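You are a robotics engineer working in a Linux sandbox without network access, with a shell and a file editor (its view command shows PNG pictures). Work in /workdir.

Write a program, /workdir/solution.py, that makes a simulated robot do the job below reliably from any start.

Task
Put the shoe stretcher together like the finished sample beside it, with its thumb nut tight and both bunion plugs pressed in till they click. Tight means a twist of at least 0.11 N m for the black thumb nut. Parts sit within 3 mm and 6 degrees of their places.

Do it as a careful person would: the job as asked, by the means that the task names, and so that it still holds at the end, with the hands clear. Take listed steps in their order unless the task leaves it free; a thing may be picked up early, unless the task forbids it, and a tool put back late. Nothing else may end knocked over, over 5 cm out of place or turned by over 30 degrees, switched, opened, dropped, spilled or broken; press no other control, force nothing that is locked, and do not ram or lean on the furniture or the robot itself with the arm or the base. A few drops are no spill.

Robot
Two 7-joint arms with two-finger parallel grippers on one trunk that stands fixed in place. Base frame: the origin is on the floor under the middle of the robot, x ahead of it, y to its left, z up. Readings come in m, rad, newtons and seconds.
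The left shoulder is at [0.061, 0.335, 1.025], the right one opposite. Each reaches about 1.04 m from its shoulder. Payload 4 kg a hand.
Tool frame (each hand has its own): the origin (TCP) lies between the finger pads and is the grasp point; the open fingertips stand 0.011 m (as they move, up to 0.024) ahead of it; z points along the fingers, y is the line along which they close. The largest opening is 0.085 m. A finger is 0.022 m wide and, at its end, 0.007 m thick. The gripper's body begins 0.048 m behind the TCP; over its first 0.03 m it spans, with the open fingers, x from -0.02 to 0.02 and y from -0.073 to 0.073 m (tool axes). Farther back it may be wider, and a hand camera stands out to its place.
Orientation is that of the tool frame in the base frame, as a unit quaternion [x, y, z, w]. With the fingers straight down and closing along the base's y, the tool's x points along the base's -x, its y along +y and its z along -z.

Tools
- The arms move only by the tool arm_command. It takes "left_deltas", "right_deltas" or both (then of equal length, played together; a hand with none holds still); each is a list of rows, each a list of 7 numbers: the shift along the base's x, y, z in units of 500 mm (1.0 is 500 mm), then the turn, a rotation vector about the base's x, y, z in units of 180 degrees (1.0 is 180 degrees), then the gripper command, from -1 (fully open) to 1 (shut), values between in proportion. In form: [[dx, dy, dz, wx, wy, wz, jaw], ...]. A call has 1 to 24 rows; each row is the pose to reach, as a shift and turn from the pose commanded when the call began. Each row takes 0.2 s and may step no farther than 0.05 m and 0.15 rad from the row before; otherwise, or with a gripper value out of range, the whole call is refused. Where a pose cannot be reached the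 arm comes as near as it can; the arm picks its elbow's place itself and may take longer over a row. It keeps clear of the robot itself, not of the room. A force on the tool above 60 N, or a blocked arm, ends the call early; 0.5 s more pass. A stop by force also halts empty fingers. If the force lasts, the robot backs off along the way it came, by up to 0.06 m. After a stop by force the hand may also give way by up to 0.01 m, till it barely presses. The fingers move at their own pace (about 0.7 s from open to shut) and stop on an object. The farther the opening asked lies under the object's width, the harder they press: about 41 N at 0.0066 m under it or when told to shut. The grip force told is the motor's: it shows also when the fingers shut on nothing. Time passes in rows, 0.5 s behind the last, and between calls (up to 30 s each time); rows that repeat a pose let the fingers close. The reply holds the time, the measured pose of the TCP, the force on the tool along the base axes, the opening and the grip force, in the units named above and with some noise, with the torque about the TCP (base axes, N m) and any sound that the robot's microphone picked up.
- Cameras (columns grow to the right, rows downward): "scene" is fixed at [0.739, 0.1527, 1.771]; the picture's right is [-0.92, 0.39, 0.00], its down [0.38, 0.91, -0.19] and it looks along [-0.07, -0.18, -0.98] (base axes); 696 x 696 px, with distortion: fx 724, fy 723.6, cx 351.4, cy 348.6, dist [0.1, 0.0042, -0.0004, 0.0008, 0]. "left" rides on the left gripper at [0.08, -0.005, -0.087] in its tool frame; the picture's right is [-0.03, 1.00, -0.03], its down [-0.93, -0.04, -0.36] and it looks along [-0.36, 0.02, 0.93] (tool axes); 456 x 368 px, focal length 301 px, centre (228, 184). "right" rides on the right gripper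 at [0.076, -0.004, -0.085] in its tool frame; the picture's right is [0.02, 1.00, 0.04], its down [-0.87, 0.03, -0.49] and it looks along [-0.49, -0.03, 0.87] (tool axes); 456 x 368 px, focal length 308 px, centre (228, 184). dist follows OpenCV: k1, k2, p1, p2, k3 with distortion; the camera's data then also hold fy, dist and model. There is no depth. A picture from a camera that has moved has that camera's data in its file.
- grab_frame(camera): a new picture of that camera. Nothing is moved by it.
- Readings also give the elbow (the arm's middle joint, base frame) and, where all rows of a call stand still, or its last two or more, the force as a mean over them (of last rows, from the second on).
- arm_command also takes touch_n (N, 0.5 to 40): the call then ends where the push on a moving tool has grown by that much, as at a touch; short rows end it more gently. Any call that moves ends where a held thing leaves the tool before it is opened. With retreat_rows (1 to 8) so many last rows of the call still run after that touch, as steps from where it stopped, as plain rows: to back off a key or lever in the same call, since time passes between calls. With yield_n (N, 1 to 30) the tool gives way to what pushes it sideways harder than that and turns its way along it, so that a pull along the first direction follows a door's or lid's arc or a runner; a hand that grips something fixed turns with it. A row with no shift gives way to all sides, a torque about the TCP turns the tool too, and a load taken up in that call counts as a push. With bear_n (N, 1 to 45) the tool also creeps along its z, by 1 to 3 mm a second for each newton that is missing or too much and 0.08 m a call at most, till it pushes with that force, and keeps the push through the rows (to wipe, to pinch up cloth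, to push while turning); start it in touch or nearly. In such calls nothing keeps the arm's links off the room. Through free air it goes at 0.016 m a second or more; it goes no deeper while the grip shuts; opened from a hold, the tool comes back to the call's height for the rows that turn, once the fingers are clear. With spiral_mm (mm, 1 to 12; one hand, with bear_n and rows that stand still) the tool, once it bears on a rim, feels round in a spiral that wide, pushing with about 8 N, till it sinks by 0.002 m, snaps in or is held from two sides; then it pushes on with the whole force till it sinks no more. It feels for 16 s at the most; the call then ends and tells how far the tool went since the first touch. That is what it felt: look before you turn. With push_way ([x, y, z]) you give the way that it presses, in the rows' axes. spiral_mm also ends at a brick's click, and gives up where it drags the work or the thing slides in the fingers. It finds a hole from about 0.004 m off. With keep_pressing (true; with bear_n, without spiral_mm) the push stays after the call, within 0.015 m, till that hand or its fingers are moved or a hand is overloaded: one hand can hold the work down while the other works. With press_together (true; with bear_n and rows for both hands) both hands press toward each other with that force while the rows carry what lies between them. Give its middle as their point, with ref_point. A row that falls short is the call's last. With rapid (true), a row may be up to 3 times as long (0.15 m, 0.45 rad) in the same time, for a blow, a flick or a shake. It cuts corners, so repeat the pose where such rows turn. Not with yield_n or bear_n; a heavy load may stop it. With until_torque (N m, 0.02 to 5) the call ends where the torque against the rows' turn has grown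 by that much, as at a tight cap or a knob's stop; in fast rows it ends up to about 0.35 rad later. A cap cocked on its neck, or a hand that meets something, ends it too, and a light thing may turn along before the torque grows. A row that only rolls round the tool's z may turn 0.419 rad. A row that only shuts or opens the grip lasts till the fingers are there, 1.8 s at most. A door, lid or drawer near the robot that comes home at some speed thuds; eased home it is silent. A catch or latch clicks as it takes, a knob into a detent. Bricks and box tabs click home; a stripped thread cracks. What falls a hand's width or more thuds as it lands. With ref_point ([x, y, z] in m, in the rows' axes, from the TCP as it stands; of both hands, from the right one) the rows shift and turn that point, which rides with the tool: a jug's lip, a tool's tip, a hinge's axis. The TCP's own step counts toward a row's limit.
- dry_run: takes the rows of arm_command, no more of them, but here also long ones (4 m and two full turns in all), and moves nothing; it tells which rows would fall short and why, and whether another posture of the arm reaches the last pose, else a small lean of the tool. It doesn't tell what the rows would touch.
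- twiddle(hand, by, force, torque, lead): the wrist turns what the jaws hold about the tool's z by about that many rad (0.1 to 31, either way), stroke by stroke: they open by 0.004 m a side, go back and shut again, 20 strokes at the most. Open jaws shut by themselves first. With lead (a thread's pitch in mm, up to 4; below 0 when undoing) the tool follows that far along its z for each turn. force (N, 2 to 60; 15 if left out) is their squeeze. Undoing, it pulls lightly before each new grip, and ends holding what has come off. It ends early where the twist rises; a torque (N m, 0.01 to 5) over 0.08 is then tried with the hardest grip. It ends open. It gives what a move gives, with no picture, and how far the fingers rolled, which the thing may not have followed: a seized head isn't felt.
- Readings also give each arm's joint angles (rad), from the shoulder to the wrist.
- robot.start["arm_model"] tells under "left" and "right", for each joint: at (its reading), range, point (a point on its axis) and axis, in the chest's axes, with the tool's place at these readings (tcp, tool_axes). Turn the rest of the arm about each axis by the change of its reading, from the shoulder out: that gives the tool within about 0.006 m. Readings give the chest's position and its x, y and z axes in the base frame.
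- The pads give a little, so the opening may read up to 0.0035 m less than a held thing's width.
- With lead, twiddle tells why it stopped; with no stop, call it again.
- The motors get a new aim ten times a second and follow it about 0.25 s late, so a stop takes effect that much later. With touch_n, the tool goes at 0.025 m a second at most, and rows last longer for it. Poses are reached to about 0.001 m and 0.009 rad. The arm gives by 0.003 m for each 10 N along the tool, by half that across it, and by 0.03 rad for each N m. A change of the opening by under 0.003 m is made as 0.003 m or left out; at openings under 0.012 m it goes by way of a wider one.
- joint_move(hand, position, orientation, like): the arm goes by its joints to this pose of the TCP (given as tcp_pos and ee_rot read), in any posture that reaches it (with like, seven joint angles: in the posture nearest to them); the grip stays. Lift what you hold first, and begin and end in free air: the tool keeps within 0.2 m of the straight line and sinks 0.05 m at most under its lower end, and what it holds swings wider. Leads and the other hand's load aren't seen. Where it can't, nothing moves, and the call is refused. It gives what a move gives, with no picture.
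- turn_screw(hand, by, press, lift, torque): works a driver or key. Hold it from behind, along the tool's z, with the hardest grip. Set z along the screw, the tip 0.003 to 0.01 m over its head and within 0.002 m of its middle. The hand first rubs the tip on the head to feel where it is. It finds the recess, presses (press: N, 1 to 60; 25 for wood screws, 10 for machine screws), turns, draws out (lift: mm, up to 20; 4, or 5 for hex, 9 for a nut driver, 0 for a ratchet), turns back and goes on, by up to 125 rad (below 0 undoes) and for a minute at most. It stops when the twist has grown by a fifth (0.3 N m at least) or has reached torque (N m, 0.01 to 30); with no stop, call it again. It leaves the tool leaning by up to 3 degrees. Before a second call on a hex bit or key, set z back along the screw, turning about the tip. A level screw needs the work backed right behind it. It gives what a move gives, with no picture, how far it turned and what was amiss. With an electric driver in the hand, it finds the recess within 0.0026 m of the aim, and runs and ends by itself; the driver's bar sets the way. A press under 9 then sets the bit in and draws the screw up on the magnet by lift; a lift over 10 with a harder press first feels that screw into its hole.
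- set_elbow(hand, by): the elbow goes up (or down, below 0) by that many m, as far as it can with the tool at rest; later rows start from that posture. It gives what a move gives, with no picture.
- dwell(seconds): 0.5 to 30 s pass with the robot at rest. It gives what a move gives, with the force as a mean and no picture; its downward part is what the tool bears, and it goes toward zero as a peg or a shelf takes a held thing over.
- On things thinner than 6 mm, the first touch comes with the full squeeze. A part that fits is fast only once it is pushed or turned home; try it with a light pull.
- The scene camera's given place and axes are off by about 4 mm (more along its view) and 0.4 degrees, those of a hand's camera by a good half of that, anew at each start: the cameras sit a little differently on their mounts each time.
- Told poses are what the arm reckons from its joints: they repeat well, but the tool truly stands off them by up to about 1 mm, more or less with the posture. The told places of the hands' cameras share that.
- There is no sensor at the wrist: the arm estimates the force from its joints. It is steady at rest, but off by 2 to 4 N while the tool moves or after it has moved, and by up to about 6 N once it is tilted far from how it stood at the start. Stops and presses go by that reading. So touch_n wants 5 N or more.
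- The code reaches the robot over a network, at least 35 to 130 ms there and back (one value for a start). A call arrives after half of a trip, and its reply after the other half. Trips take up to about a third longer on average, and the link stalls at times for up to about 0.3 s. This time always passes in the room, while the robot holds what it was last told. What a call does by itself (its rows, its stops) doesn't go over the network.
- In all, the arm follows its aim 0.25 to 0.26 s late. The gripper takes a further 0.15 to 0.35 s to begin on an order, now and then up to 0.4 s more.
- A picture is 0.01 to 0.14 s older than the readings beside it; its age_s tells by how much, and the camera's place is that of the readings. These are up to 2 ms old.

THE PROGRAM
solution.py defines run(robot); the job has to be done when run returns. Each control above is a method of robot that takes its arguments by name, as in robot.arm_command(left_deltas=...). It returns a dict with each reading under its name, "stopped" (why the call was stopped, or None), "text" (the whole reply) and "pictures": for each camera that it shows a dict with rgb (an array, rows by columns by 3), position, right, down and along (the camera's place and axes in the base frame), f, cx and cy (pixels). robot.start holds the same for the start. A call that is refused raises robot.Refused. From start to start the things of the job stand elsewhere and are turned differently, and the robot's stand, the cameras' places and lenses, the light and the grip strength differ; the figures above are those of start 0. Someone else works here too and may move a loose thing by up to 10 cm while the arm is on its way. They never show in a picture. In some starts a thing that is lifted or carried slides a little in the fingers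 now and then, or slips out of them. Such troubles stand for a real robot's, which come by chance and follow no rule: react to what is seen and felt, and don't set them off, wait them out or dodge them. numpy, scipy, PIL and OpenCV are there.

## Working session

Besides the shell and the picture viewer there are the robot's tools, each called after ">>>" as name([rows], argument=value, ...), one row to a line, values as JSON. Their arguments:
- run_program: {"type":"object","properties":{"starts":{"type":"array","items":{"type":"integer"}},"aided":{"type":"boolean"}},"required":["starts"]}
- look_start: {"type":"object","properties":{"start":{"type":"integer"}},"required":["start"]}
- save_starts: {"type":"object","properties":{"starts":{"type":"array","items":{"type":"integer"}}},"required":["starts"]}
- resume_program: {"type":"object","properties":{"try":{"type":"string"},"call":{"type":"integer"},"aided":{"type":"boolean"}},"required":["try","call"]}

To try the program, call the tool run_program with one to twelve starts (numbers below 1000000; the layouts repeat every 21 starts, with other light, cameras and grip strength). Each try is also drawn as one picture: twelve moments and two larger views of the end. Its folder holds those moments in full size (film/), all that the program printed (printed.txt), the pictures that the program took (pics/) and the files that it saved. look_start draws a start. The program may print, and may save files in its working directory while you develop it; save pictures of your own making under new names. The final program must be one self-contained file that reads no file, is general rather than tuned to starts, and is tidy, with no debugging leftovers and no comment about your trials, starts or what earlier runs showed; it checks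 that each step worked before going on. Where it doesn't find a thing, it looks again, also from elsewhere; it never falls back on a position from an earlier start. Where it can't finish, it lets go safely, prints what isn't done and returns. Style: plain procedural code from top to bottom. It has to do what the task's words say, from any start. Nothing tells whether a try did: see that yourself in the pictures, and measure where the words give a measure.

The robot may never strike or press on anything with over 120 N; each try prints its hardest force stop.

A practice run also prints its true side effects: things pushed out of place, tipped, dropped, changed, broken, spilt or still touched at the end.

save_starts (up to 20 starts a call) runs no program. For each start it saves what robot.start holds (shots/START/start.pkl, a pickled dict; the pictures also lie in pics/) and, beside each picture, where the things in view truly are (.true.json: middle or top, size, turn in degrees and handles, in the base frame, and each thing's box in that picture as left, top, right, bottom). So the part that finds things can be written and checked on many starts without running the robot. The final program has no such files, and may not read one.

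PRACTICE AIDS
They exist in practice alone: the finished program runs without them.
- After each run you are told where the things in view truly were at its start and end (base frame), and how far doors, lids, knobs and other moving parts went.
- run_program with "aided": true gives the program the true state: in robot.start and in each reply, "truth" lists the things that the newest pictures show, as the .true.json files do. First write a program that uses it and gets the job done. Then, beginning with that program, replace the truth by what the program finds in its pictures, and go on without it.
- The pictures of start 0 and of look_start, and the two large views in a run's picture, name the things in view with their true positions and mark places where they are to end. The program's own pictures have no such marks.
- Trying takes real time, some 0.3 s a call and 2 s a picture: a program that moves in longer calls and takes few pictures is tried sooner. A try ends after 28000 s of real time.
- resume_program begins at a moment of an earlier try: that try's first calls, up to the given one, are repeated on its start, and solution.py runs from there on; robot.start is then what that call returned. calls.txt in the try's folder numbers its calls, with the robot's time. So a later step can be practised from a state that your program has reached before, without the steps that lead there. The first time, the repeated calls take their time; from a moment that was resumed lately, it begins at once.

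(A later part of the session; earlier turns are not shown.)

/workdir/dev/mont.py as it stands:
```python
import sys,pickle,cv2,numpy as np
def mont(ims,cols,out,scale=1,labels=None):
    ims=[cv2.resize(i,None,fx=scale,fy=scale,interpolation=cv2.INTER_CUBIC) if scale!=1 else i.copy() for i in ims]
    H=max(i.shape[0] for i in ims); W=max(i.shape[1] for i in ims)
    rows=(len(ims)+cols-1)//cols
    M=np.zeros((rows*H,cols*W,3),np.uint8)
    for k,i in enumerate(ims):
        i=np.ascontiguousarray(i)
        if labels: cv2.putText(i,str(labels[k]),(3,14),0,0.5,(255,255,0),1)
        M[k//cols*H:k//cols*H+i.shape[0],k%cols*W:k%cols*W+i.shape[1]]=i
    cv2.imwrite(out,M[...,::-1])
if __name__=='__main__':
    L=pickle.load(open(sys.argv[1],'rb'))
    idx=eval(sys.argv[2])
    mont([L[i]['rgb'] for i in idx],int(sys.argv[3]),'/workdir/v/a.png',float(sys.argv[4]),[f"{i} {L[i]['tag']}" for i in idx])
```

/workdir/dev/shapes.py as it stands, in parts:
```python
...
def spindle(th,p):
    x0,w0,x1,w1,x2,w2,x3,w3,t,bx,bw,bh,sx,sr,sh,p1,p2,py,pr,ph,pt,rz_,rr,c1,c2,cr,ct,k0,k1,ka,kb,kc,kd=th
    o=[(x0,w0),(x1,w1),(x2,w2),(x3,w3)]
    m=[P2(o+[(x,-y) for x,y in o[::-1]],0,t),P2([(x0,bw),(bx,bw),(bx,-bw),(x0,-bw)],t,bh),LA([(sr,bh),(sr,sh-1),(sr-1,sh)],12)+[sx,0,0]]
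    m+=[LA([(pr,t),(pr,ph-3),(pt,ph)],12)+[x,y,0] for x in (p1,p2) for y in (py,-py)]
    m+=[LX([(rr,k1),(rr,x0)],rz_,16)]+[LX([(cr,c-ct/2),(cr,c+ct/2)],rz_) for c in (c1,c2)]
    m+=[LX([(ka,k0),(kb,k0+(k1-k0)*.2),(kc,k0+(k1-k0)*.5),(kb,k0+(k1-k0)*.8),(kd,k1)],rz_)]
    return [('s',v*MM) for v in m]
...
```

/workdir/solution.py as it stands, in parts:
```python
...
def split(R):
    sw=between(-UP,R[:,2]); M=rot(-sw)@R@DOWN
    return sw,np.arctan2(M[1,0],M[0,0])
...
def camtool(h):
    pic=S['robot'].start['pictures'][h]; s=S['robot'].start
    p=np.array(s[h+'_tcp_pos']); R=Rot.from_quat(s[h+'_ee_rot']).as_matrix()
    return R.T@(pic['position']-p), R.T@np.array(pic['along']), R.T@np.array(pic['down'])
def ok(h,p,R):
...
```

View /workdir/v/a.png

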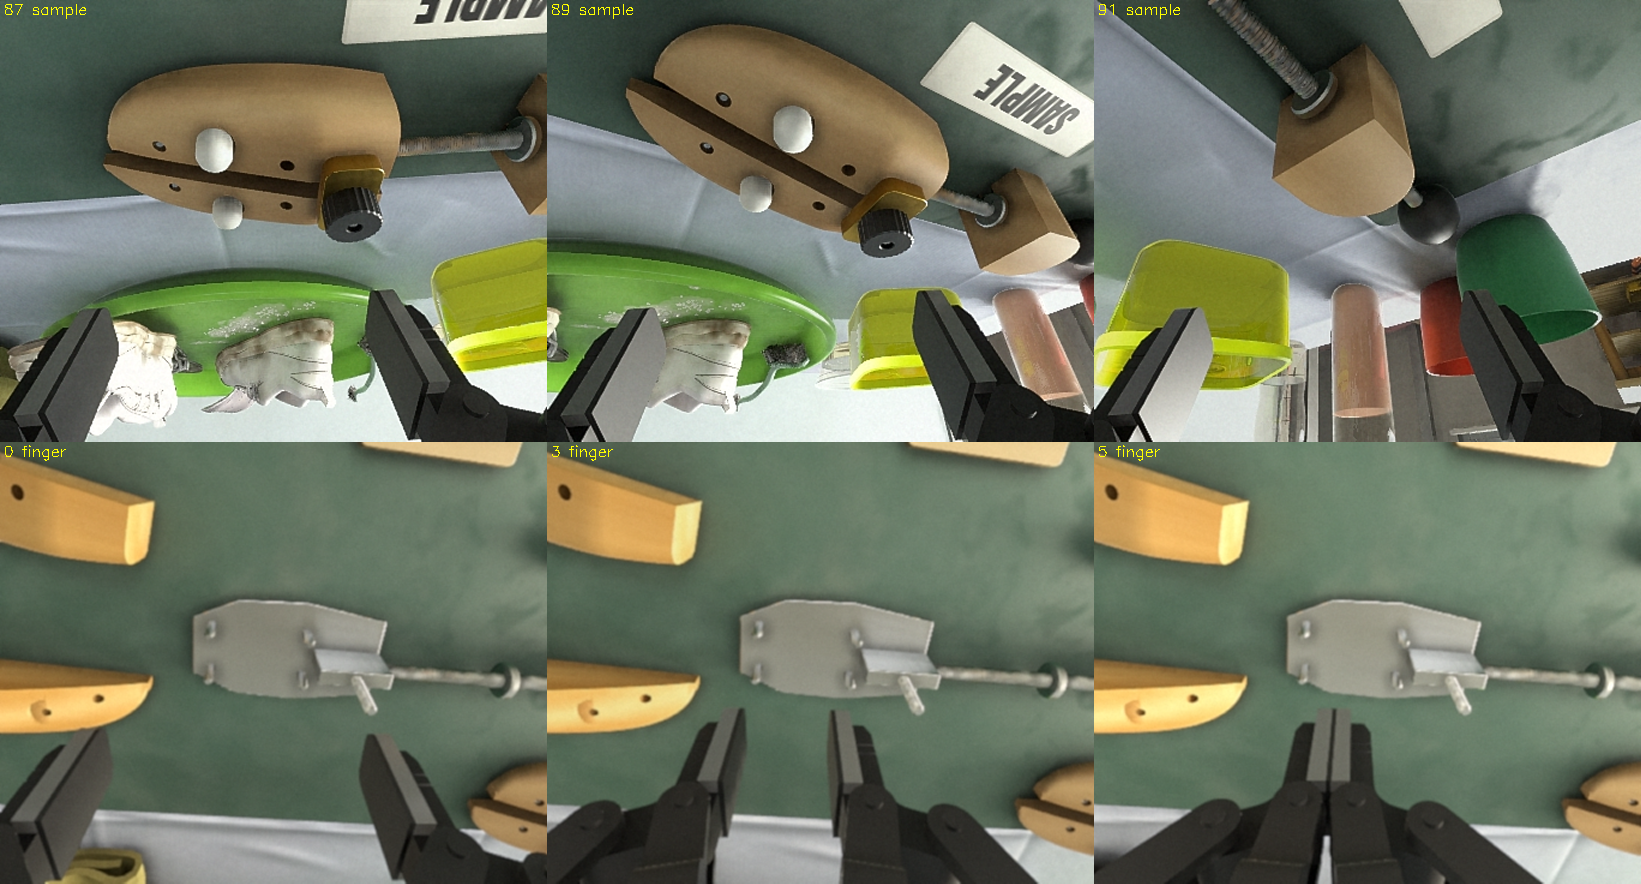

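```bash
mkdir -p /workdir/src && cd /workdir/src && cat > 10_base.py <<'EOF'
"""Puts a shoe stretcher together: toe blocks, heel, bridge plate, thumb nut and two bunion plugs."""
import itertools

import cv2
import numpy as np
from numpy.linalg import inv, norm
from scipy.interpolate import PchipInterpolator
from scipy.spatial import ConvexHull
from scipy.spatial.transform import Rotation

MM = 0.001
PI = np.pi
UP = np.array([0.0, 0.0, 1.0])
DOWN = np.diag([-1.0, 1.0, -1.0, 1.0])      # fingers straight down, camera toward the robot
SIDE = {'left': 1, 'right': -1}
UPPER_ARM, FOREARM, WRIST_TO_TCP = 0.4208, 0.3143, 0.3095
FULL_OPENING = 0.085

STATE = {}      # the robot, its last readings, the cameras' mounts, the board and the parts' size
SHAPE = {}      # name -> the convex pieces and hole rims of that thing, in its own frame
PLACE = {}      # name -> the pose of that thing in the base frame, as last seen


class Trouble(Exception):
    """A step did not work."""


# ---------------------------------------------------------------- poses (4 x 4 matrices)

def unit(v):
    return np.asarray(v, float) / (norm(v) + 1e-12)


def wrap(angle):
    return (angle + PI) % (2 * PI) - PI


def shift(x=0.0, y=0.0, z=0.0):
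    T = np.eye(4)
    T[:3, 3] = x, y, z
    return T


def turn(x=0.0, y=0.0, z=0.0):
    T = np.eye(4)
    T[:3, :3] = cv2.Rodrigues(np.array([x, y, z], float))[0]
    return T


def at(T, point):
    """The pose T, moved to that point."""
    return shift(*(point - T[:3, 3])) @ T


def put(T, points):
    return np.asarray(points) @ T[:3, :3].T + T[:3, 3]


def rotvec(T):
    return Rotation.from_matrix(T[:3, :3]).as_rotvec()


def between(a, b):
    """The shortest turn from direction a to direction b, as a rotation vector."""
    c = np.array([a[1] * b[2] - a[2] * b[1], a[2] * b[0] - a[0] * b[2], a[0] * b[1] - a[1] * b[0]])
    return unit(c) * np.arctan2(norm(c), np.dot(a, b))


def heading(T):
    return np.arctan2(T[1, 0], T[0, 0])


def apart(A, B):
    return norm(A[:3, 3] - B[:3, 3])


EOF
cat > 20_shapes.py <<'EOF'
# ---------------------------------------------------------------- shapes (drawn in mm)
# A part stands on z = 0 and its x points toward the stretcher's toe.
# A plug's origin lies under its head, and its z runs from the stem to the dome.

TOE_STATIONS = np.array([0, .12, .25, .36, .5, .62, .74, .84, .91, .96, .985, 1])
TOE_WIDTHS = [28.6, 32.3, 35.1, 36.5, 37.3, 36.9, 34.4, 29.8, 23.9, 16.9, 10.7, 6.1]
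TOES = {'long toe block': (1, 139.2), 'short toe block': (-1, 129.8)}   # side of the spindle, length
PLUGS = ('first plug', 'second plug')
SPINDLE, HEEL, BRIDGE, NUT = 'spindle', 'heel block', 'bridge plate', 'thumb nut'
SEAT = {'long toe block': (55.6, 14.4, 2.8), 'short toe block': (55.6, -14.4, 2.8),
        HEEL: (-123.7, 0, 0), BRIDGE: (0, 0, 42.8), NUT: (0, 0, 51.3),
        PLUGS[0]: (57.5, 22.05, 30.2), PLUGS[1]: (57.5, -22.05, 30.2)}     # from the foot of the stud


def solid(rings, size):
    """A convex piece, lofted over rings of points; each edge knows the planes of its two faces."""
    g = np.asarray(rings, float) * size * MM
    count, n = g.shape[:2]
    v, ahead = g.reshape(-1, 3), np.roll(g, -1, 1)
    caps = np.cross(g, ahead).sum(1)
    faces = np.concatenate([np.tile(-caps[0], (1, n, 1)), np.cross(ahead[1:] - g[:-1], g[1:] - ahead[:-1]),
                            np.tile(caps[-1], (1, n, 1))])
    faces *= np.sign(caps[-1] @ (g[-1] - g[0]).mean(0)) / (norm(faces, axis=2, keepdims=True) + 1e-18)
    index = np.arange(count * n).reshape(count, n)
    a = np.r_[index.ravel(), index[:-1].ravel()]
    b = np.r_[np.roll(index, -1, 1).ravel(), index[1:].ravel()]
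    normals = np.stack([np.concatenate([faces[:-1], faces[1:-1]]),
                        np.concatenate([faces[1:], np.roll(faces[1:-1], 1, 1)])]).reshape(2, -1, 3)
    return dict(v=v, a=v[a], b=v[b], normals=normals, sharp=np.sum(normals[0] * normals[1], 1) < 0.5,
                planes=np.unique(ConvexHull(v).equations.round(6), axis=0))


def circle(radius, n):
    angle = np.arange(n) * 2 * PI / n
    return radius * np.c_[np.cos(angle), np.sin(angle)]


def rim(points, size):
    """The edge of a hole, counter-clockwise as seen from outside."""
    v = np.asarray(points, float) * size * MM
    return dict(v=v, a=v, b=np.roll(v, -1, 0), facing=unit(np.cross(v, np.roll(v, -1, 0)).sum(0)))


def hole(x, y, z, radius, slope=0.0):
    c = circle(radius, 16)
    return np.c_[c + [x, y], z + slope * c[:, 0]]


def prism(outline, low, high):
    return np.array([[(x, y, z) for x, y in outline] for z in (low, high)])


def lathe(profile, n=24):
    return np.array([np.c_[circle(radius, n), np.full(n, z)] for radius, z in profile])


def rounded(half_x, half_y, radius):
    corners = [(1, 1), (-1, 1), (-1, -1), (1, -1)]
    return [(sx * (half_x - radius) + radius * np.cos(a), sy * (half_y - radius) + radius * np.sin(a))
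            for k, (sx, sy) in enumerate(corners) for a in (k + np.linspace(0, 1, 5)) * PI / 2]


def moved(shape, T):
    """The same shape, given in another frame."""
    pieces = []
    for piece in shape:
        piece = dict(piece, **{key: put(T, piece[key]) for key in 'vab'})
        if 'planes' in piece:
            piece.update(normals=piece['normals'] @ T[:3, :3].T, planes=piece['planes'] @ inv(T))
        else:
            piece.update(facing=T[:3, :3] @ piece['facing'])
        pieces.append(piece)
    return pieces


def toe_top(x):
    return min(40.0, 40.0 - 0.311 * (x + 39.8))


def toe_shape(side, length, size):
    """A toe block; its origin lies midway between its two pin holes."""
    stations = -74.4 + TOE_STATIONS * length
    stations[2] = -39.8
    xs = np.sort(np.r_[stations, (stations[1:] + stations[:-1]) / 2])
    arc = np.linspace(0, PI / 2, 9)
    rings = []
    for x, width in zip(xs, PchipInterpolator(stations, TOE_WIDTHS)(xs)):
        across = np.r_[0, 0.88, 0.965, np.abs(np.cos(arc)) ** 0.455]
        up = np.r_[0, 0, 0.048, 0.12 + 0.88 * np.sin(arc) ** 0.455]
        rings.append(np.c_[np.full(12, x), side * (width * across - 8.63), toe_top(x) * up])
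    holes = [hole(x, 0, toe_top(x), 3.07, -0.311) for x in (-28.6, 28.6)] + [hole(1.9, side * 7.65, 27.35, 2.45)]
    return [solid(rings, size)] + [rim(points, size) for points in holes]


def spindle_shape(size):
    """The spindle; its origin lies under the stud."""
    edge = [(-21, 25.5), (28.9, 33.25), (68.8, 31.3), (95.4, 18.9)]
    pieces = [prism(edge + [(x, -y) for x, y in edge[::-1]], 0, 2.7),
              prism([(-21, 4.65), (21.1, 4.65), (21.1, -4.65), (-21, -4.65)], 2.7, 31.3),
              lathe([(2.9, 31.3), (2.9, 62.5), (1.9, 63.5)], 12)]
    pieces += [lathe([(2.5, 2.7), (2.5, 18), (1.3, 21)], 12) + [x, y, 0] for x in (27, 84.2) for y in (14.4, -14.4)]
    turned = [[(4, -189.2), (4, -21)], [(10.2, -98.8), (10.2, -94.2)], [(10.2, -153.2), (10.2, -148.6)],
              [(7.3, -221.8), (17.6, -215.3), (19.1, -205.5), (17.6, -195.7), (9.6, -189.2)]]
    pieces += [lathe(profile)[..., [2, 0, 1]] + [0, 0, 19.5] for profile in turned]
    return [solid(rings, size) for rings in pieces]


def seat(name):
    """The place of a part on the spindle."""
    return shift(*np.multiply(SEAT[name], STATE['size'] * MM))


def make_shapes(size):
    STATE['size'] = size
    for name, (side, length) in TOES.items():
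        SHAPE[name] = toe_shape(side, length, size)
    SHAPE[SPINDLE] = spindle_shape(size)
    back = [(3 - 26.8 * np.cos(a), 25.75 * np.sin(a)) for a in np.linspace(-PI / 2, PI / 2, 21)]
    SHAPE[HEEL] = [solid(prism([(23.8, -24.8)] + back + [(23.8, 24.8)], 0, 49.6), size),
                   rim([(23.8, 5.2, 0), (23.8, 5.2, 23.9), (23.8, -5.2, 23.9), (23.8, -5.2, 0)], size)]
    SHAPE[BRIDGE] = [solid(prism(rounded(12.2, 22, 5.9), 0, 8.4), size), rim(hole(0, 0, 8.4, 3.3), size)]
    SHAPE[NUT] = [solid(lathe([(12.35, 0), (12.35, 13)]), size), rim(hole(0, 0, 13, 3.3), size)]
    for name in PLUGS:
        SHAPE[name] = [solid(lathe([(7.75, 0), (7.75, 8.45), (6.5, 11.1), (3.9, 12.9), (0.8, 13.7)]), size),
                       solid(lathe([(1.4, -7.7), (2.45, -6.5), (2.45, 0)], 12), size)]
    SHAPE['holder'] = [solid(prism(rounded(36, 12.5, 2), 0, 10), size)]
    SHAPE['sample'] = SHAPE[SPINDLE] + [piece for name in SEAT for piece in moved(SHAPE[name], seat(name))]


def tip_lead(width):
    """How far the fingertips stand ahead of the TCP at that opening."""
    return (np.sqrt(57.15 ** 2 - (width / MM / 2 - 5.2) ** 2) - 32.55) * MM


def finger_shape(width):
    """The pads and the plates behind them, in the tool frame."""
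    tip, half = tip_lead(width) / MM, width / MM / 2
    outline = [(x, z + tip - 10) for x, z in rounded(10.89, 10, 4.87)[:10]] + [(-10.89, tip - 37.2), (10.89, tip - 37.2)]
    return [solid(prism(outline, side * (half + near), side * (half + far))[..., [0, 2, 1]], 1)
            for side in (1, -1) for near, far in ((-0.08, 1.36), (1.36, 6.53))]


def knuckle_shape(width):
    """Roughly the rest of the fingers, in the tool frame."""
    tip, half = tip_lead(width) / MM, width / MM / 2
    support = [(half + 6, tip - 11), (half + 12, tip - 13), (half + 12, tip - 37), (half + 6, tip - 37)]
    links = [(half, tip - 37), (half + 14, tip - 35), (half + 32, tip - 50), (half / 2 + 52, -85), (5, -85)]
    return [solid(prism(np.multiply(outline, [side, 1]), -thick, thick)[..., [2, 0, 1]], 1)
            for side in (1, -1) for outline, thick in ((support, 8), (links, 17))]


EOF
cat > 30_fit.py <<'EOF'
# ---------------------------------------------------------------- fitting shapes to pictures

COLOUR_AXES = np.array([[1 / 3, 1 / 3, 1 / 3], [1.6, -1.6, 0], [0.5, 0.5, -1]], np.float32).T


def told_camera(picture):
    T = shift(*picture['position'])
    T[:3, :3] = Rotation.from_matrix(np.array([picture['right'], picture['down'], picture['along']]).T).as_matrix()
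    return T


def make_view(picture, T):
    """A picture with its camera's pose, its linear light and the shapes that are known to be in the way."""
    light = cv2.GaussianBlur((picture['rgb'].astype(np.float32) / 255) ** 2.2, (0, 0), 0.6)
    return dict(picture, T=T, light=light, cover=[])


def project(view, points):
    c = (np.asarray(points) - view['T'][:3, 3]) @ view['T'][:3, :3]
    depth = np.maximum(c[..., 2], 1e-3)
    x, y = c[..., 0] / depth, c[..., 1] / depth
    if view.get('dist') is not None:
        k1, k2, p1, p2, k3 = view['dist']
        r = np.minimum(x * x + y * y, 1.0)
        gain = 1 + r * (k1 + r * (k2 + r * k3))
        x, y = x * gain + 2 * p1 * x * y + p2 * (r + 2 * x * x), y * gain + p1 * (r + 2 * y * y) + 2 * p2 * x * y
    return np.stack([view['f'] * x + view['cx'] - 0.5, view.get('fy', view['f']) * y + view['cy'] - 0.5], -1)


def in_picture(view, pixels, border=3):
    rows, columns = view['rgb'].shape[:2]
    return np.all((pixels > border) & (pixels < np.array([columns, rows]) - 1 - border), -1)


def read_pixels(image, pixels):
    pixels = pixels.astype(np.float32)
    return cv2.remap(image, pixels[..., 0], pixels[..., 1], cv2.INTER_LINEAR, borderMode=cv2.BORDER_REPLICATE)


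def hidden(points, eye, shape, margin):
    """Which points the shape, grown by the margin, hides from the eye."""
    result = np.zeros(len(points), bool)
    rays = (points - eye) / norm(points - eye, axis=1, keepdims=True)
    for piece in shape:
        middle = piece['v'].mean(0)
        radius = norm(piece['v'] - middle, axis=1).max() + abs(margin)
        near = np.sum((middle - eye) ** 2) - (rays @ (middle - eye)) ** 2 < radius ** 2
        if 'planes' in piece and near.any():
            planes = piece['planes']
            a = points[near] @ planes[:, :3].T + planes[:, 3] - margin
            b = planes[:, :3] @ eye + planes[:, 3] - margin
            t = a / (a - b + 1e-15)
            enters = np.where(a > 0, np.where(b > 0, 2, t), 0).max(1)
            result[near] |= enters < np.where((a <= 0) & (b > 0), t, 1).min(1)
    return result


def outline_points(shape, eye, gap):
    """Points along the edges of a shape that the eye sees, and the edges' directions."""
    points, ways = [np.zeros((0, 3))], [np.zeros((0, 3))]
    for piece in shape:
        sight = unit(eye - piece['v'].mean(0))
        if 'planes' in piece:
            front = np.sum(piece['normals'] * (eye - piece['a']), 2) > 0
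            shown = (front[0] != front[1]) | (front[0] & piece['sharp'])
        else:
            shown = np.full(len(piece['a']), sight @ piece['facing'] > 0.35)
        if shown.any():
            start, way = piece['a'][shown], (piece['b'] - piece['a'])[shown]
            length = norm(np.cross(way, sight), axis=1) + 1e-9
            end = np.cumsum(length)
            along = np.arange(gap / 2, end[-1], gap)
            k = np.searchsorted(end, along)
            found = start[k] + way[k] * (1 - (end[k] - along) / length[k])[:, None]
            others = [other for other in shape if other is not piece]
            seen = ~hidden(found, eye, others, -0.15 * MM if 'planes' in piece else -1.5 * MM)
            points.append(found[seen])
            ways.append(way[k][seen])
    return np.vstack(points), np.vstack(ways)


def nearest_edges(view, pixels, normals, reach):
    """How far along each normal the picture has an edge, and how clear that edge is (0 to 1)."""
    steps = np.arange(-2 * reach - 1, 2 * reach + 1.01, 0.5)
    lines = pixels[:, None] + normals[:, None] * steps[:, None]
    across = (normals[:, ::-1] * [-1, 1])[:, None]
    light = sum(read_pixels(view['light'], lines + k * across) for k in (-1.2, 0, 1.2)) / 3
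    slope = norm((light[:, 2:] - light[:, :-2]) @ COLOUR_AXES, axis=2)
    steps, inner = steps[2:-2], slope[:, 1:-1]
    contrast = (inner / (light[:, 2:-2].mean(2) + 0.02)) ** 2 * (inner >= slope[:, :-2]) * (inner > slope[:, 2:])
    k = np.argmax(contrast / (contrast + 0.04) * np.exp(-0.5 * (steps / reach) ** 2), 1)
    row = np.arange(len(k))
    before, peak, after = slope[row, k], slope[row, k + 1], slope[row, k + 2]
    offset = steps[k] + 0.25 * np.clip((before - after) / (before - 2 * peak + after - 1e-9), -1, 1)
    return offset, contrast[row, k] / (contrast[row, k] + 0.01)


def match_edges(view, shape, T, reach):
    """The shape's visible edge points, their normals in the picture, and the edges found near them."""
    eye = view['T'][:3, 3]
    points, ways = outline_points(shape, put(inv(T), eye), min(2.5 * apart(T, view['T']) / view['f'], 2 * MM))
    points = put(T, points)
    pixels = project(view, points)
    seen = in_picture(view, pixels) & ~hidden(points, eye, view['cover'], MM)
    if seen.sum() < 8:
        return None
    points, pixels = points[seen], pixels[seen]
    along = project(view, points + 1e-3 * ways[seen] @ T[:3, :3].T) - pixels
    normals = along[:, ::-1] * [1, -1] / (norm(along, axis=1, keepdims=True) + 1e-15)
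    return (points, normals) + nearest_edges(view, pixels, normals, reach)


def fit(views, shape, start, leeway, reaches=(6, 4, 3, 2, 1.5, 1), frame=None, growth=1e-6):
    """Moves a shape from its start till its edges lie on those in the views.

    leeway: how far it is likely to be off along and about the axes of the frame (the base's axes at the
    shape's origin, if none is given); growth: how far its size is.
    Gives the pose, the share of its edges that the views bear out, and the factor on its size.
    """
    frame = shift(*start[:3, 3]) if frame is None else frame
    stiffness = 1 / (np.r_[leeway, growth] + 1e-7) ** 2
    x, share = np.zeros(7), 0.0
    for reach in reaches:
        change = pose_change(frame, x)
        nudges = [pose_change(frame, x + 1e-6 * axis) @ inv(change) for axis in np.eye(7)]
        rows = []
        for view in views:
            match = match_edges(view, shape, change @ start, reach)
            if match:
                points, normals, offset, clarity = match
                drift = project(view, np.array([put(nudge, points) for nudge in nudges])) - project(view, points)
                rows.append(np.c_[np.sum(drift * normals, 2).T / 1e-6, -offset, clarity])
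        if not rows:
            return start, 0.0, 1.0
        rows = np.vstack(rows)
        slopes, miss, clarity = rows[:, :7], rows[:, 7], rows[:, 8]
        for _ in range(3):
            weight = clarity / (1 + (miss / (0.4 * reach)) ** 2) / 4
            step = -np.linalg.solve(slopes.T @ (slopes * weight[:, None]) + np.diag(stiffness),
                                    slopes.T @ (weight * miss) + stiffness * x)
            x, miss = x + step, miss + slopes @ step
        share = np.mean(clarity * (np.abs(miss) < 1))
    return pose_change(frame, np.r_[x[:6], 0]) @ start, share, 1 + x[6]


def pose_change(frame, x):
    return frame @ shift(*x[:3]) @ turn(*x[3:6]) @ np.diag([1 + x[6]] * 3 + [1]) @ inv(frame)


EOF
cat > 40_arm.py <<'EOF'
# ---------------------------------------------------------------- the arms

def call(control, **arguments):
    """Runs one of the robot's controls and keeps its readings."""
    robot = STATE['robot']
    try:
        reply = getattr(robot, control)(**arguments)
    except robot.Refused as refusal:
        raise Trouble(f'the robot refused {control}: {refusal}')
    STATE['readings'].update(reply)
    return reply


def reading(hand, what):
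    return np.array(STATE['readings'][f'{hand}_{what}'])


def tool(hand):
    T = shift(*reading(hand, 'tcp_pos'))
    T[:3, :3] = Rotation.from_quat(reading(hand, 'ee_rot')).as_matrix()
    return T


def posture(hand, T):
    """The arm's stretch and its wrist's bend and roll at a tool pose, with the elbow up and outward."""
    shoulder = np.array([0.06, 0.33 * SIDE[hand], 1.025])
    wrist = T[:3, 3] - WRIST_TO_TCP * T[:3, 2]
    stretch, way = norm(wrist - shoulder), unit(wrist - shoulder)
    along = min((UPPER_ARM ** 2 - FOREARM ** 2 + stretch ** 2) / (2 * stretch), UPPER_ARM)
    outward = 0.825 * unit(UP - way * way[2]) + 0.565 * SIDE[hand] * unit([-way[1], way[0], 0])
    elbow = shoulder + along * way + np.sqrt(UPPER_ARM ** 2 - along ** 2) * outward
    bend = between(unit(wrist - elbow), T[:3, 2])
    return stretch, norm(bend), SIDE[hand] * np.arctan2(-bend @ T[:3, 0], -bend @ T[:3, 1])


def lean_and_yaw(T):
    lean = between(-UP, T[:3, 2])
    return lean, heading(turn(*-lean) @ T @ DOWN)


def play(hand, poses, **options):
    """One call of arm_command through these poses."""
    now = tool(hand)
    jaw = float(np.clip(1 - 2 * STATE['opening'][hand] / FULL_OPENING, -1, 1))
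    rows = [np.r_[(T[:3, 3] - now[:3, 3]) / 0.5, rotvec(T @ inv(now)) / PI, jaw].tolist() for T in poses]
    return call('arm_command', **{hand + '_deltas': rows}, **options)


def line_to(hand, goal, step):
    """Poses on the straight line to the goal, turning the way round that the wrist allows."""
    now = tool(hand)
    (lean, yaw), (end_lean, end_yaw) = lean_and_yaw(now), lean_and_yaw(goal)
    spin = wrap(end_yaw - yaw)
    if abs(spin) > 0.5:
        wanted = -SIDE[hand] * (posture(hand, goal)[2] - reading(hand, 'joint angles')[6])
        spin = wanted + wrap(spin - wanted)
    count = int(max(apart(goal, now) / step, (abs(spin) + norm(end_lean - lean)) / 0.135)) + 1
    return [shift(*(now[:3, 3] + t * (goal - now)[:3, 3])) @ turn(*(lean + t * (end_lean - lean)))
            @ turn(z=yaw + t * spin) @ DOWN for t in np.arange(1, count + 1) / count]


def move(hand, goal, step=0.04):
    """Moves through free air; raises Trouble where the tool does not get there."""
    for _ in range(6):
        poses = line_to(hand, goal, step)
        reply = play(hand, poses[:23] + poses[:23][-1:])
        if reply['stopped']:
            raise Trouble(f'the {hand} arm was stopped: {reply["stopped"]}')
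        if len(poses) <= 23:
            break
    if apart(tool(hand), goal) > 0.015 or norm(rotvec(goal @ inv(tool(hand)))) > 0.06:
        raise Trouble(f'the {hand} arm fell short')


def settle(hand, goal):
    """Moves to a nearby pose and takes up what is left of the error."""
    for _ in range(4):
        move(hand, goal, 0.01)
        if apart(tool(hand), goal) < 0.3 * MM and norm(rotvec(goal @ inv(tool(hand)))) < 0.005:
            break


def grip(hand, opening):
    """Drives the fingers to that opening and gives the opening that they reached."""
    STATE['opening'][hand] = opening
    play(hand, [tool(hand)] * 3)
    return float(reading(hand, 'gripper_width'))


def calibrate(hand):
    """Finds where the hand's camera really sits, by the open fingers that it sees."""
    picture = call('grab_frame', camera=hand)['pictures'][hand]
    told = inv(tool(hand)) @ told_camera(picture)
    view, fingers = make_view(picture, told), finger_shape(reading(hand, 'gripper_width'))
    starts = [shift(x, y, 0.7 * x) for x, y in itertools.product(np.arange(-4, 5, 2) * MM, repeat=2)]
    fits = [fit([view], fingers, start, [2 * MM] * 3 + [0.003] * 3, (5, 3, 2, 1, 1), told) for start in starts]
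    error, share, _ = max(fits, key=lambda found: found[1])
    STATE['mount'][hand] = inv(error) @ told if share > 0.5 else told
    STATE['told mount'][hand] = told


def look(hand):
    """A new view from a hand's camera."""
    picture = call('grab_frame', camera=hand)['pictures'][hand]
    T = told_camera(picture) @ inv(STATE['told mount'][hand])
    width = reading(hand, 'gripper_width')
    return dict(make_view(picture, T @ STATE['mount'][hand]), tool=T,
                cover=moved(finger_shape(width) + knuckle_shape(width), T))


EOF
cat > ../dev/hook.py <<'EOF'

# ================= dev hooks
import pickle, time, os
np.set_printoptions(precision=4, suppress=True, linewidth=220)
DEV = dict(n=0, truth={}, log=[], calls=0)
TRUTH_OFF = {'long toe block': ('long toe block', shift(5.0e-3, -9.95e-3)), 'short toe block': ('short toe block', shift(9.27e-3, 9.97e-3)),
             'spindle': ('stretcher spindle', shift(61.7e-3)), 'heel block': ('heel block', shift()), 'bridge plate': ('brass bridge plate', shift()),
             'thumb nut': ('black thumb nut', shift())}
def truth_pose(name, truth, k=0):
    if 'plug' in name:
        t = [t for t in truth if 'plug' in t['name']][k]
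        return shift(*t['centre']) @ turn(z=np.radians(t['yaw'])) @ turn(x=np.radians(t['tilt'])) @ shift(z=-3.1e-3)
    n, off = TRUTH_OFF[name]
    t = [t for t in truth if t['name'] == n][0]
    return shift(*t['centre'][:2], t['foot_top_z'][0]) @ turn(z=np.radians(t['yaw'])) @ off
def show(T):
    return f'{np.round(T[:3, 3] * 1000, 1)} r{np.round(np.degrees(rotvec(T)), 1)}'
def overlay(view, items, z=2):
    im = cv2.resize(view['rgb'], None, fx=z, fy=z, interpolation=cv2.INTER_CUBIC)
    for shape, T in items:
        m = match_edges(view, shape, T, 1)
        if m:
            for u, off, w in zip(project(view, m[0]), m[2], m[3]):
                cv2.circle(im, tuple(int(v) for v in np.round(((u + .5) * z - .5) * 8)), 7, (0, 255, 255) if abs(off) < 1 and w > 0.3 else (255, 0, 0), -1, cv2.LINE_AA, 3)
    return im
def dump(view, items, tag):
    DEV['n'] += 1
    cv2.imwrite(f'o{DEV["n"]:03d}_{tag.replace(" ", "_")}.jpg', overlay(view, items)[..., ::-1])
_call = call
def call(control, **a):
    r = _call(control, **a)
    DEV['calls'] += 1
    if r.get('truth'): DEV['truth'] = r['truth']
    opts = {k: v for k, v in a.items() if 'deltas' not in k}
    if control != 'grab_frame' and (opts or r['stopped'] or 'sound' in r['text'] or 'heard' in r['text']):
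        h = a.get('hand') or [k for k in a if 'deltas' in k][0][:-7] if control != 'dwell' else 'right'
        extra = [l for l in r['text'].split('\n') if not l.startswith(('left', 'right', 'chest', 'clock'))]
        print(f'   #{DEV["calls"]} t={r.get("clock")} {control} {opts} {h} {show(tool(h))} F{reading(h, "ft_force")} M{reading(h, "ft_torque")} w{reading(h, "gripper_width")}', r['stopped'], extra)
    return r
EOF
cat > ../dev/exp1.py <<'EOF'
def view_pose(hand, target, R, dist):
    M = STATE['mount'][hand]
    aim = put(M, unit([0, -0.15, 1]) * dist)
    return at(R, target - R[:3, :3] @ aim)
def ok(hand, T):
    s, b, r = posture(hand, T)
    return 0.33 < s < 0.722 and 0.3 < b < 1.95 and abs(r) < 2.8
def goto(hand, T, z=None):
    z = STATE['zb'] + 0.14 if z is None else z
    now = tool(hand)
    if now[2, 3] < z - 0.005: move(hand, at(now, np.r_[now[:2, 3], z]))
    move(hand, at(T, np.r_[T[:2, 3], max(z, T[2, 3])]))
    if T[2, 3] < z: move(hand, T)
def measure(hand, name, T, G, grow=1e-6, shape=None):
    vs = []
    for dy in (0.04, -0.04, 0):
        P = G @ shift(-0.02, dy, -0.06)
        if not ok(hand, P): print('skip', posture(hand, P)); continue
        (move if vs else goto)(hand, P); vs.append(look(hand))
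    try: T = truth_pose(name, DEV['truth']) if 'plug' not in name else T
    except IndexError: pass
    shape = shape or SHAPE[name]
    F, sc, g = fit(vs, shape, T, [.003] * 3 + [0, 0, .05], growth=grow)
    print('measure', name, show(inv(T) @ F), round(sc, 2), g)
    dump(vs[-1], [(shape, F)], name)
    return F
def inhand(hand, name, H):
    v = look(hand)
    F, sc, g = fit([v], SHAPE[name], v['tool'] @ H, [.001, .001, .001, .02, .02, .02], frame=v['tool'])
    print('inhand', name, show(inv(v['tool'] @ H) @ F), round(sc, 2))
    dump(v, [(SHAPE[name], F)], 'held ' + name)
    return inv(v['tool']) @ F
def begin(robot):
    STATE.update(robot=robot, readings=dict(robot.start), opening=dict(left=.085, right=.085), mount={}); STATE['told mount'] = {}
def run(robot):
    begin(robot)
    tr = robot.start['truth']
    make_shapes([t for t in tr if 'spindle' in t['name']][0]['size'][0] / 0.315)
    S = truth_pose(SPINDLE, tr); STATE['zb'] = S[2, 3]
    for h in SIDE:
        move(h, shift(.62, .25 * SIDE[h], .9) @ DOWN); calibrate(h)
        print(h, show(inv(STATE['told mount'][h]) @ STATE['mount'][h]))
    move('left', shift(.4, .4, 1) @ DOWN)
    h = 'right'
    built = list(SHAPE[SPINDLE])
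    for name, depth in (('long toe block', 6), ('short toe block', 10)):
        side = TOES[name][0]
        T = truth_pose(name, tr)
        Gs = [shift(-0.008, side * 0.010, depth * MM + tip_lead(0.037)) @ turn(z=a) @ DOWN for a in (PI, 0)]
        G = [g for g in Gs if ok(h, T @ g) and ok(h, S @ seat(name) @ g)][0]
        T = measure(h, name, T, T @ G)
        grip(h, 0.055); move(h, T @ G @ shift(z=-.03), .02); settle(h, T @ G)
        H = inv(tool(h)) @ T
        print('w', grip(h, 0.025), reading(h, 'finger_force'), reading(h, 'ft_force'))
        move(h, shift(z=.04) @ tool(h), .015)
        print(reading(h, 'ft_force'))
        H = inhand(h, name, H)
        goto(h, shift(z=.05) @ S @ seat(name) @ inv(H))
        H = inhand(h, name, H)
        vs = []
        for d in (shift(0, side * .04, .05), shift(-.0, side * .02, .035), shift(0, 0, .026)):
            move(h, S @ d @ seat(name) @ inv(H)); v = look(h); v['cover'] += moved(SHAPE[name], v['tool'] @ H); vs.append(v)
            if len(vs) == 1: S = S0 = truth_pose(SPINDLE, DEV['truth'])
            S, sc, g = fit(vs, built, S, [.003, .003, .001, 0, 0, .03]); print('spindle', show(inv(S0) @ S), sc)
            dump(v, [(built, S)], 'spindle')
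        goal = S @ seat(name) @ inv(H)
        settle(h, shift(z=.021) @ goal); print('err', show(inv(shift(z=.021) @ goal) @ tool(h)), reading(h, 'ft_force'))
        play(h, line_to(h, shift(z=-.003) @ goal, .002), touch_n=8)
        print('left to go', show(inv(goal) @ tool(h)))
        H = inhand(h, name, H)
        print('w', grip(h, 0.042), reading(h, 'ft_force'))
        move(h, shift(z=.06) @ tool(h), .01)
        v = look(h)
        built += moved(SHAPE[name], seat(name))
        S, sc, g = fit([v], built, S, [.003, .003, .001, 0, 0, .03]); print('built', show(inv(S0) @ S), sc)
        dump(v, [(built, S)], 'built')
        print([t for t in DEV['truth'] if 'toe' in t['name'] or 'spindle' in t['name']])
EOF
cat > ../mk.sh <<'EOF'
#!/bin/bash
# mk.sh            -> final program;  mk.sh FILES -> program with dev files appended
cd /workdir; cat src/*.py "$@" > solution.py; python3 -m py_compile solution.py
EOF
chmod +x ../mk.sh; cd ..; ./mk.sh dev/hook.py dev/exp1.py; python3 -c "
import solution as s; s.make_shapes(1.0); print(s.tip_lead(.0852), s.tip_lead(.01)); s.finger_shape(.05); s.knuckle_shape(.01)"
```

```text
0.010662989945154223 0.024599650042673057
```

>>> run_program(starts=[19,7], aided=true)

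```text
start 19: the program ran to its end; ended at 90 s after 78 calls; force stops 0; side effects: none; picture: runs/007_start19/film.png
truly, at the start (base frame, m): stretcher spindle middle [0.666, -0.103, 0.769], turned -89.0 degrees; long toe block middle [0.674, -0.364, 0.757], turned 160.0 degrees; short toe block middle [0.551, -0.366, 0.757], turned 101.0 degrees; brass bridge plate middle [0.558, 0.038, 0.742], turned -174.0 degrees; heel block middle [0.607, 0.156, 0.762], turned -177.0 degrees; black thumb nut middle [0.526, -0.077, 0.744], turned 1.0 degrees; white bunion plug middle [0.468, -0.112, 0.734], turned 122.0 degrees; white bunion plug middle [0.458, -0.211, 0.734], turned 71.0 degrees; stretcher work board middle [0.661, -0.092, 0.737], turned -96.0 degrees
truly, at the end (base frame, m): stretcher spindle middle [0.666, -0.103, 0.769], turned -89.0 degrees; long toe block middle [0.692, -0.212, 0.761], turned -89.0 degrees; short toe block middle [0.644, -0.209, 0.761], turned -89.0 degrees; brass bridge plate middle [0.558, 0.038, 0.742], turned -174.0 degrees; heel block middle [0.607, 0.156, 0.762], turned -177.0 degrees; black thumb nut middle [0.526, -0.077, 0.744], turned 1.0 degrees; white bunion plug middle [0.468, -0.112, 0.734], turned 122.0 degrees; stretcher work board middle [0.661, -0.092, 0.737], turned -96.0 degrees; white left trainer tongue middle [0.947, -0.188, 0.864], turned to 114.5 degrees (shut 0.0, open 150.0); finished sample stretcher middle [0.798, 0.083, 0.77], turned -96.0 degrees; white left trainer middle [1.037, -0.194, 0.809], turned 179.0 degrees
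truly, parts that move: white left trainer tongue turns from 0 (shut) to 150 (open) degrees: 114.5 at the start, 114.5 to 114.5 on the way, 114.5 at the end
as asked; the commanded pose now lies on the row's line, as far along as the tool got ["stopped in row 12 (right hand): the force on the tool changed by as much as was asked; the commanded pose now lies on the row's line, as far along as the tool got"]
left to go [ 0.1  0.3 -1.8] r[ 0.1 -0.3 -0.2]
inhand long toe block [-0.1  0.  -0.1] r[0.  0.2 0. ] 0.94
w 0.0423 [-0.8 -1.5  1. ]
built [-2.8 -0.3 -0.2] r[0.  0.  0.2] 0.8548608236108679
[{'name': 'stretcher spindle', 'centre': [0.666, -0.103, 0.769], 'size': [0.309, 0.066, 0.063], 'yaw': -89.0, 'tilt': 0, 'foot_top_z': [0.738, 0.801]}, {'name': 'long toe block', 'centre': [0.692, -0.213, 0.761], 'size': [0.137, 0.036, 0.039], 'yaw': -89.0, 'tilt': 0, 'foot_top_z': [0.742, 0.781]}, {'name': 'short toe block', 'centre': [0.551, -0.366, 0.757], 'size': [0.127, 0.036, 0.039], 'yaw': 101.0, 'tilt': 0, 'foot_top_z': [0.738, 0.777]}]
measure short toe block [-0.1 -0.6 -0.3] r[-0.  -0.   0.3] 0.97 1.0000000001712304
w 0.036 36.9 [-0.5 -1.3  0.9]
[-0.5 -1.5 -0.7]
inhand short toe block [-0.4 -1.3  0.7] r[-0.5  0.1 -0.1] 0.91
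inhand short toe block [ 0.1 -0.1  0.2] r[-0.1 -0.1 -0. ] 0.93
spindle [-2.5  0.3  0.5] r[ 0.  -0.   0.3] 0.8489130180457543
spindle [-2.3 -0.1  1. ] r[ 0.  -0.   0.3] 0.8633654153721775
spindle [-2.3 -0.1  1.1] r[ 0.  -0.   0.3] 0.8663657608799873
err [-0.3  0.   0.5] r[-0.1 -0.3  0.4] [-0.4 -1.6 -0.3]
   #74 t=85.9 arm_command {'touch_n': 8} right [ 644.6 -208.9  790.3] r[-127.7  125.7   -0.4] F[-0.9 -0.7  1.2] M[ 0.08 -0.14 -0.03] w0.036 stopped in row 6 (right hand): the force on the tool changed by as much as was asked; the commanded pose now lies on the row's line, as far along as the tool got ["stopped in row 6 (right hand): the force on the tool changed by as much as was asked; the commanded pose now lies on the row's line, as far along as the tool got"]
left to go [ -0.2  -0.7 -15.9] r[-0.1 -0.3  0.4]
inhand short toe block [ 0.1 -0.   0.1] r[-0.  -0.1 -0. ] 0.91
w 0.0423 [-0.1 -0.8  0.5]
built [-2.2  0.   0.5] r[ 0. -0.  0.] 0.8884604338249426
[{'name': 'stretcher spindle', 'centre': [0.666, -0.103, 0.769], 'size': [0.309, 0.066, 0.063], 'yaw': -89.0, 'tilt': 0, 'foot_top_z': [0.738, 0.801]}, {'name': 'long toe block', 'centre': [0.692, -0.212, 0.761], 'size': [0.137, 0.036, 0.039], 'yaw': -89.0, 'tilt': 0, 'foot_top_z': [0.742, 0.781]}, {'name': 'short toe block', 'centre': [0.644, -0.209, 0.761], 'size': [0.127, 0.036, 0.039], 'yaw': -89.0, 'tilt': 0, 'foot_top_z': [0.742, 0.781]}]

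start 7: the program ran to its end; ended at 89 s after 78 calls; force stops 0; side effects: none; picture: runs/007_start7/film.png
truly, at the start (base frame, m): stretcher spindle middle [0.697, -0.071, 0.754], turned -100.0 degrees; long toe block middle [0.596, -0.347, 0.742], turned 91.0 degrees; short toe block middle [0.707, -0.338, 0.742], turned -107.0 degrees; brass bridge plate middle [0.587, 0.072, 0.727], turned 173.0 degrees; heel block middle [0.595, 0.165, 0.747], turned 100.0 degrees; black thumb nut middle [0.536, 0.042, 0.729], turned -32.0 degrees; white bunion plug middle [0.571, -0.075, 0.73], turned -60.0 degrees; white bunion plug middle [0.496, -0.199, 0.719], turned 106.0 degrees
truly, at the end (base frame, m): stretcher spindle middle [0.698, -0.071, 0.754], turned -99.0 degrees; long toe block middle [0.704, -0.184, 0.746], turned -99.0 degrees; short toe block middle [0.657, -0.172, 0.746], turned -99.0 degrees; brass bridge plate middle [0.587, 0.072, 0.727], turned 173.0 degrees; heel block middle [0.595, 0.165, 0.747], turned 100.0 degrees; black thumb nut middle [0.536, 0.042, 0.729], turned -32.0 degrees; white bunion plug middle [0.577, -0.072, 0.73], turned 23.0 degrees; white bunion plug middle [0.496, -0.199, 0.719], turned 106.0 degrees; stretcher work board middle [0.686, -0.066, 0.722], turned -95.0 degrees; white left trainer tongue middle [0.97, -0.155, 0.818], turned to 146.7 degrees (shut 0.0, open 150.0); finished sample stretcher middle [0.82, 0.113, 0.755], turned -95.0 degrees; white left trainer middle [1.071, -0.155, 0.79], turned 180.0 degrees
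truly, parts that move: white left trainer tongue turns from 0 (shut) to 150 (open) degrees: 146.7 at the start, 146.7 to 146.7 on the way, 146.7 at the end
as was asked; the commanded pose now lies on the row's line, as far along as the tool got ["stopped in row 13 (right hand): the force on the tool changed by as much as was asked; the commanded pose now lies on the row's line, as far along as the tool got"]
left to go [ 0.  -0.5 -1.1] r[-0.  -0.2  0.2]
inhand long toe block [ 0.  0. -0.] r[ 0.1 -0.2 -0. ] 0.93
w 0.0415 [-0.1 -0.3 -0.3]
built [-0.6  0.7  0.4] r[ 0. -0. -0.] 0.8402534925797641
[{'name': 'stretcher spindle', 'centre': [0.697, -0.071, 0.754], 'size': [0.31, 0.066, 0.063], 'yaw': -100.0, 'tilt': 0, 'foot_top_z': [0.723, 0.786]}, {'name': 'long toe block', 'centre': [0.702, -0.184, 0.746], 'size': [0.137, 0.037, 0.04], 'yaw': -100.0, 'tilt': 0, 'foot_top_z': [0.726, 0.766]}, {'name': 'short toe block', 'centre': [0.707, -0.338, 0.742], 'size': [0.128, 0.037, 0.04], 'yaw': -107.0, 'tilt': 0, 'foot_top_z': [0.723, 0.762]}]
measure short toe block [ 1.3 -0.1  0.1] r[-0.  -0.   0.3] 0.96 1.0000000002702716
w 0.036 28.7 [-1.  -1.1 -1.1]
[-0.1 -1.  -1. ]
inhand short toe block [-0.6 -0.6  1.1] r[-0.3 -0.2 -0.1] 0.92
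inhand short toe block [ 0.1 -0.   0.2] r[-0.  -0.3 -0. ] 0.9
spindle [-0.1  0.5  1.1] r[-0.  -0.   0.2] 0.8510132795972069
spindle [-0.2  0.3  1.5] r[-0.  -0.   0.1] 0.8510872876847431
spindle [-0.2  0.4  1.6] r[-0.  -0.   0.1] 0.8515205989580149
err [ 0.1 -0.2  0.2] r[ 0.2  0.3 -0.1] [-0.6 -1.1 -0.7]
   #74 t=85.2 arm_command {'touch_n': 8} right [ 655.7 -173.7  774.7] r[-115.4  137.1   -0.2] F[-1.1 -0.9  0.1] M[ 0.14 -0.06 -0.08] w0.036 stopped in row 7 (right hand): the force on the tool changed by as much as was asked; the commanded pose now lies on the row's line, as far along as the tool got ["stopped in row 7 (right hand): the force on the tool changed by as much as was asked; the commanded pose now lies on the row's line, as far along as the tool got"]
left to go [ -0.4  -0.4 -14.5] r[ 0.4  0.2 -0.1]
inhand short toe block [ 0.1 -0.   0.1] r[-0.1 -0.2  0. ] 0.92
w 0.0415 [-0.6 -0.5 -1. ]
built [0.1 1.6 1.5] r[-0.  -0.   0.9] 0.8410847043895124
[{'name': 'stretcher spindle', 'centre': [0.698, -0.071, 0.754], 'size': [0.31, 0.066, 0.063], 'yaw': -99.0, 'tilt': 0, 'foot_top_z': [0.723, 0.786]}, {'name': 'long toe block', 'centre': [0.704, -0.184, 0.746], 'size': [0.137, 0.037, 0.04], 'yaw': -99.0, 'tilt': 0, 'foot_top_z': [0.726, 0.766]}, {'name': 'short toe block', 'centre': [0.657, -0.172, 0.746], 'size': [0.128, 0.037, 0.04], 'yaw': -99.0, 'tilt': 0, 'foot_top_z': [0.726, 0.766]}]
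```

```bash
cd /workdir && cat > dev/m.py <<'EOF'
import sys,cv2,glob,os
sys.path.insert(0,os.path.dirname(__file__))
from mont import mont
fs=[f for a in sys.argv[3:] for f in sorted(glob.glob(a))]
mont([cv2.imread(f)[...,::-1] for f in fs],int(sys.argv[1]),'/workdir/v/a.png',float(sys.argv[2]),[os.path.basename(f)[:-4] for f in fs])
EOF
cut -c1-200 runs/007_start19/printed.txt | head -16; ls runs/007_start19; python3 dev/m.py 2 0.9 runs/007_start19/o00{6,7}* runs/007_start19/o01{3,4}*; tail -5 runs/007_start19/calls.txt | cut -c1-300
```

```text
left [ 1.4 -0.6  4. ] r[ 0. -0. -0.]
right [-0.6 -1.9 -1.8] r[-0.  0.  0.]
measure long toe block [-1.7 -0.7 -0.5] r[-0.   0.  -0.2] 0.96 1.0000000001908527
w 0.036 36.7 [-0.5 -0.3  0.7]
[-1.3 -1.8 -1.9]
inhand long toe block [-0.2  0.5  0.1] r[ 0.3  0.3 -0.1] 0.92
inhand long toe block [0.1 0.  0.1] r[ 0.1  0.2 -0.1] 0.92
spindle [-2.3 -0.  -0.4] r[0.  0.  0.2] 0.8128557340546987
spindle [-2.3  0.1 -0.4] r[0.  0.  0.2] 0.8360078797653436
spindle [-2.4 -0.  -0.6] r[0.  0.  0.2] 0.8462150514773701
err [-0.3  0.3  0.1] r[-0.4  0.1 -0.2] [-0.8 -0.4 -0.1]
   #36 t=41.0 arm_command {'touch_n': 8} right [ 691.6 -207.9  770.5] r[ 128.8 -124.9   -0.4] F[-1.  -1.6  1.5] M[ 0.2  -0.14  0.05] w0.036 stopped in row 12 (right hand): the force on the tool change
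left to go [ 0.1  0.3 -1.8] r[ 0.1 -0.3 -0.2]
inhand long toe block [-0.1  0.  -0.1] r[0.  0.2 0. ] 0.94
w 0.0423 [-0.8 -1.5  1. ]
built [-2.8 -0.3 -0.2] r[0.  0.  0.2] 0.8548608236108679
calls.txt
film
film.png
o001_long_toe_block.jpg
o002_held_long_toe_block.jpg
o003_held_long_toe_block.jpg
o004_spindle.jpg
o005_spindle.jpg
o006_spindle.jpg
o007_held_long_toe_block.jpg
o008_built.jpg
o009_short_toe_block.jpg
o010_held_short_toe_block.jpg
o011_held_short_toe_block.jpg
o012_spindle.jpg
o013_spindle.jpg
o014_spindle.jpg
o015_held_short_toe_block.jpg
o016_built.jpg
pics
printed.txt
solution.py
74 85.9 s arm_command
75 86.0 s grab_frame
76 87.6 s arm_command
77 89.8 s arm_command
78 89.8 s grab_frame
```

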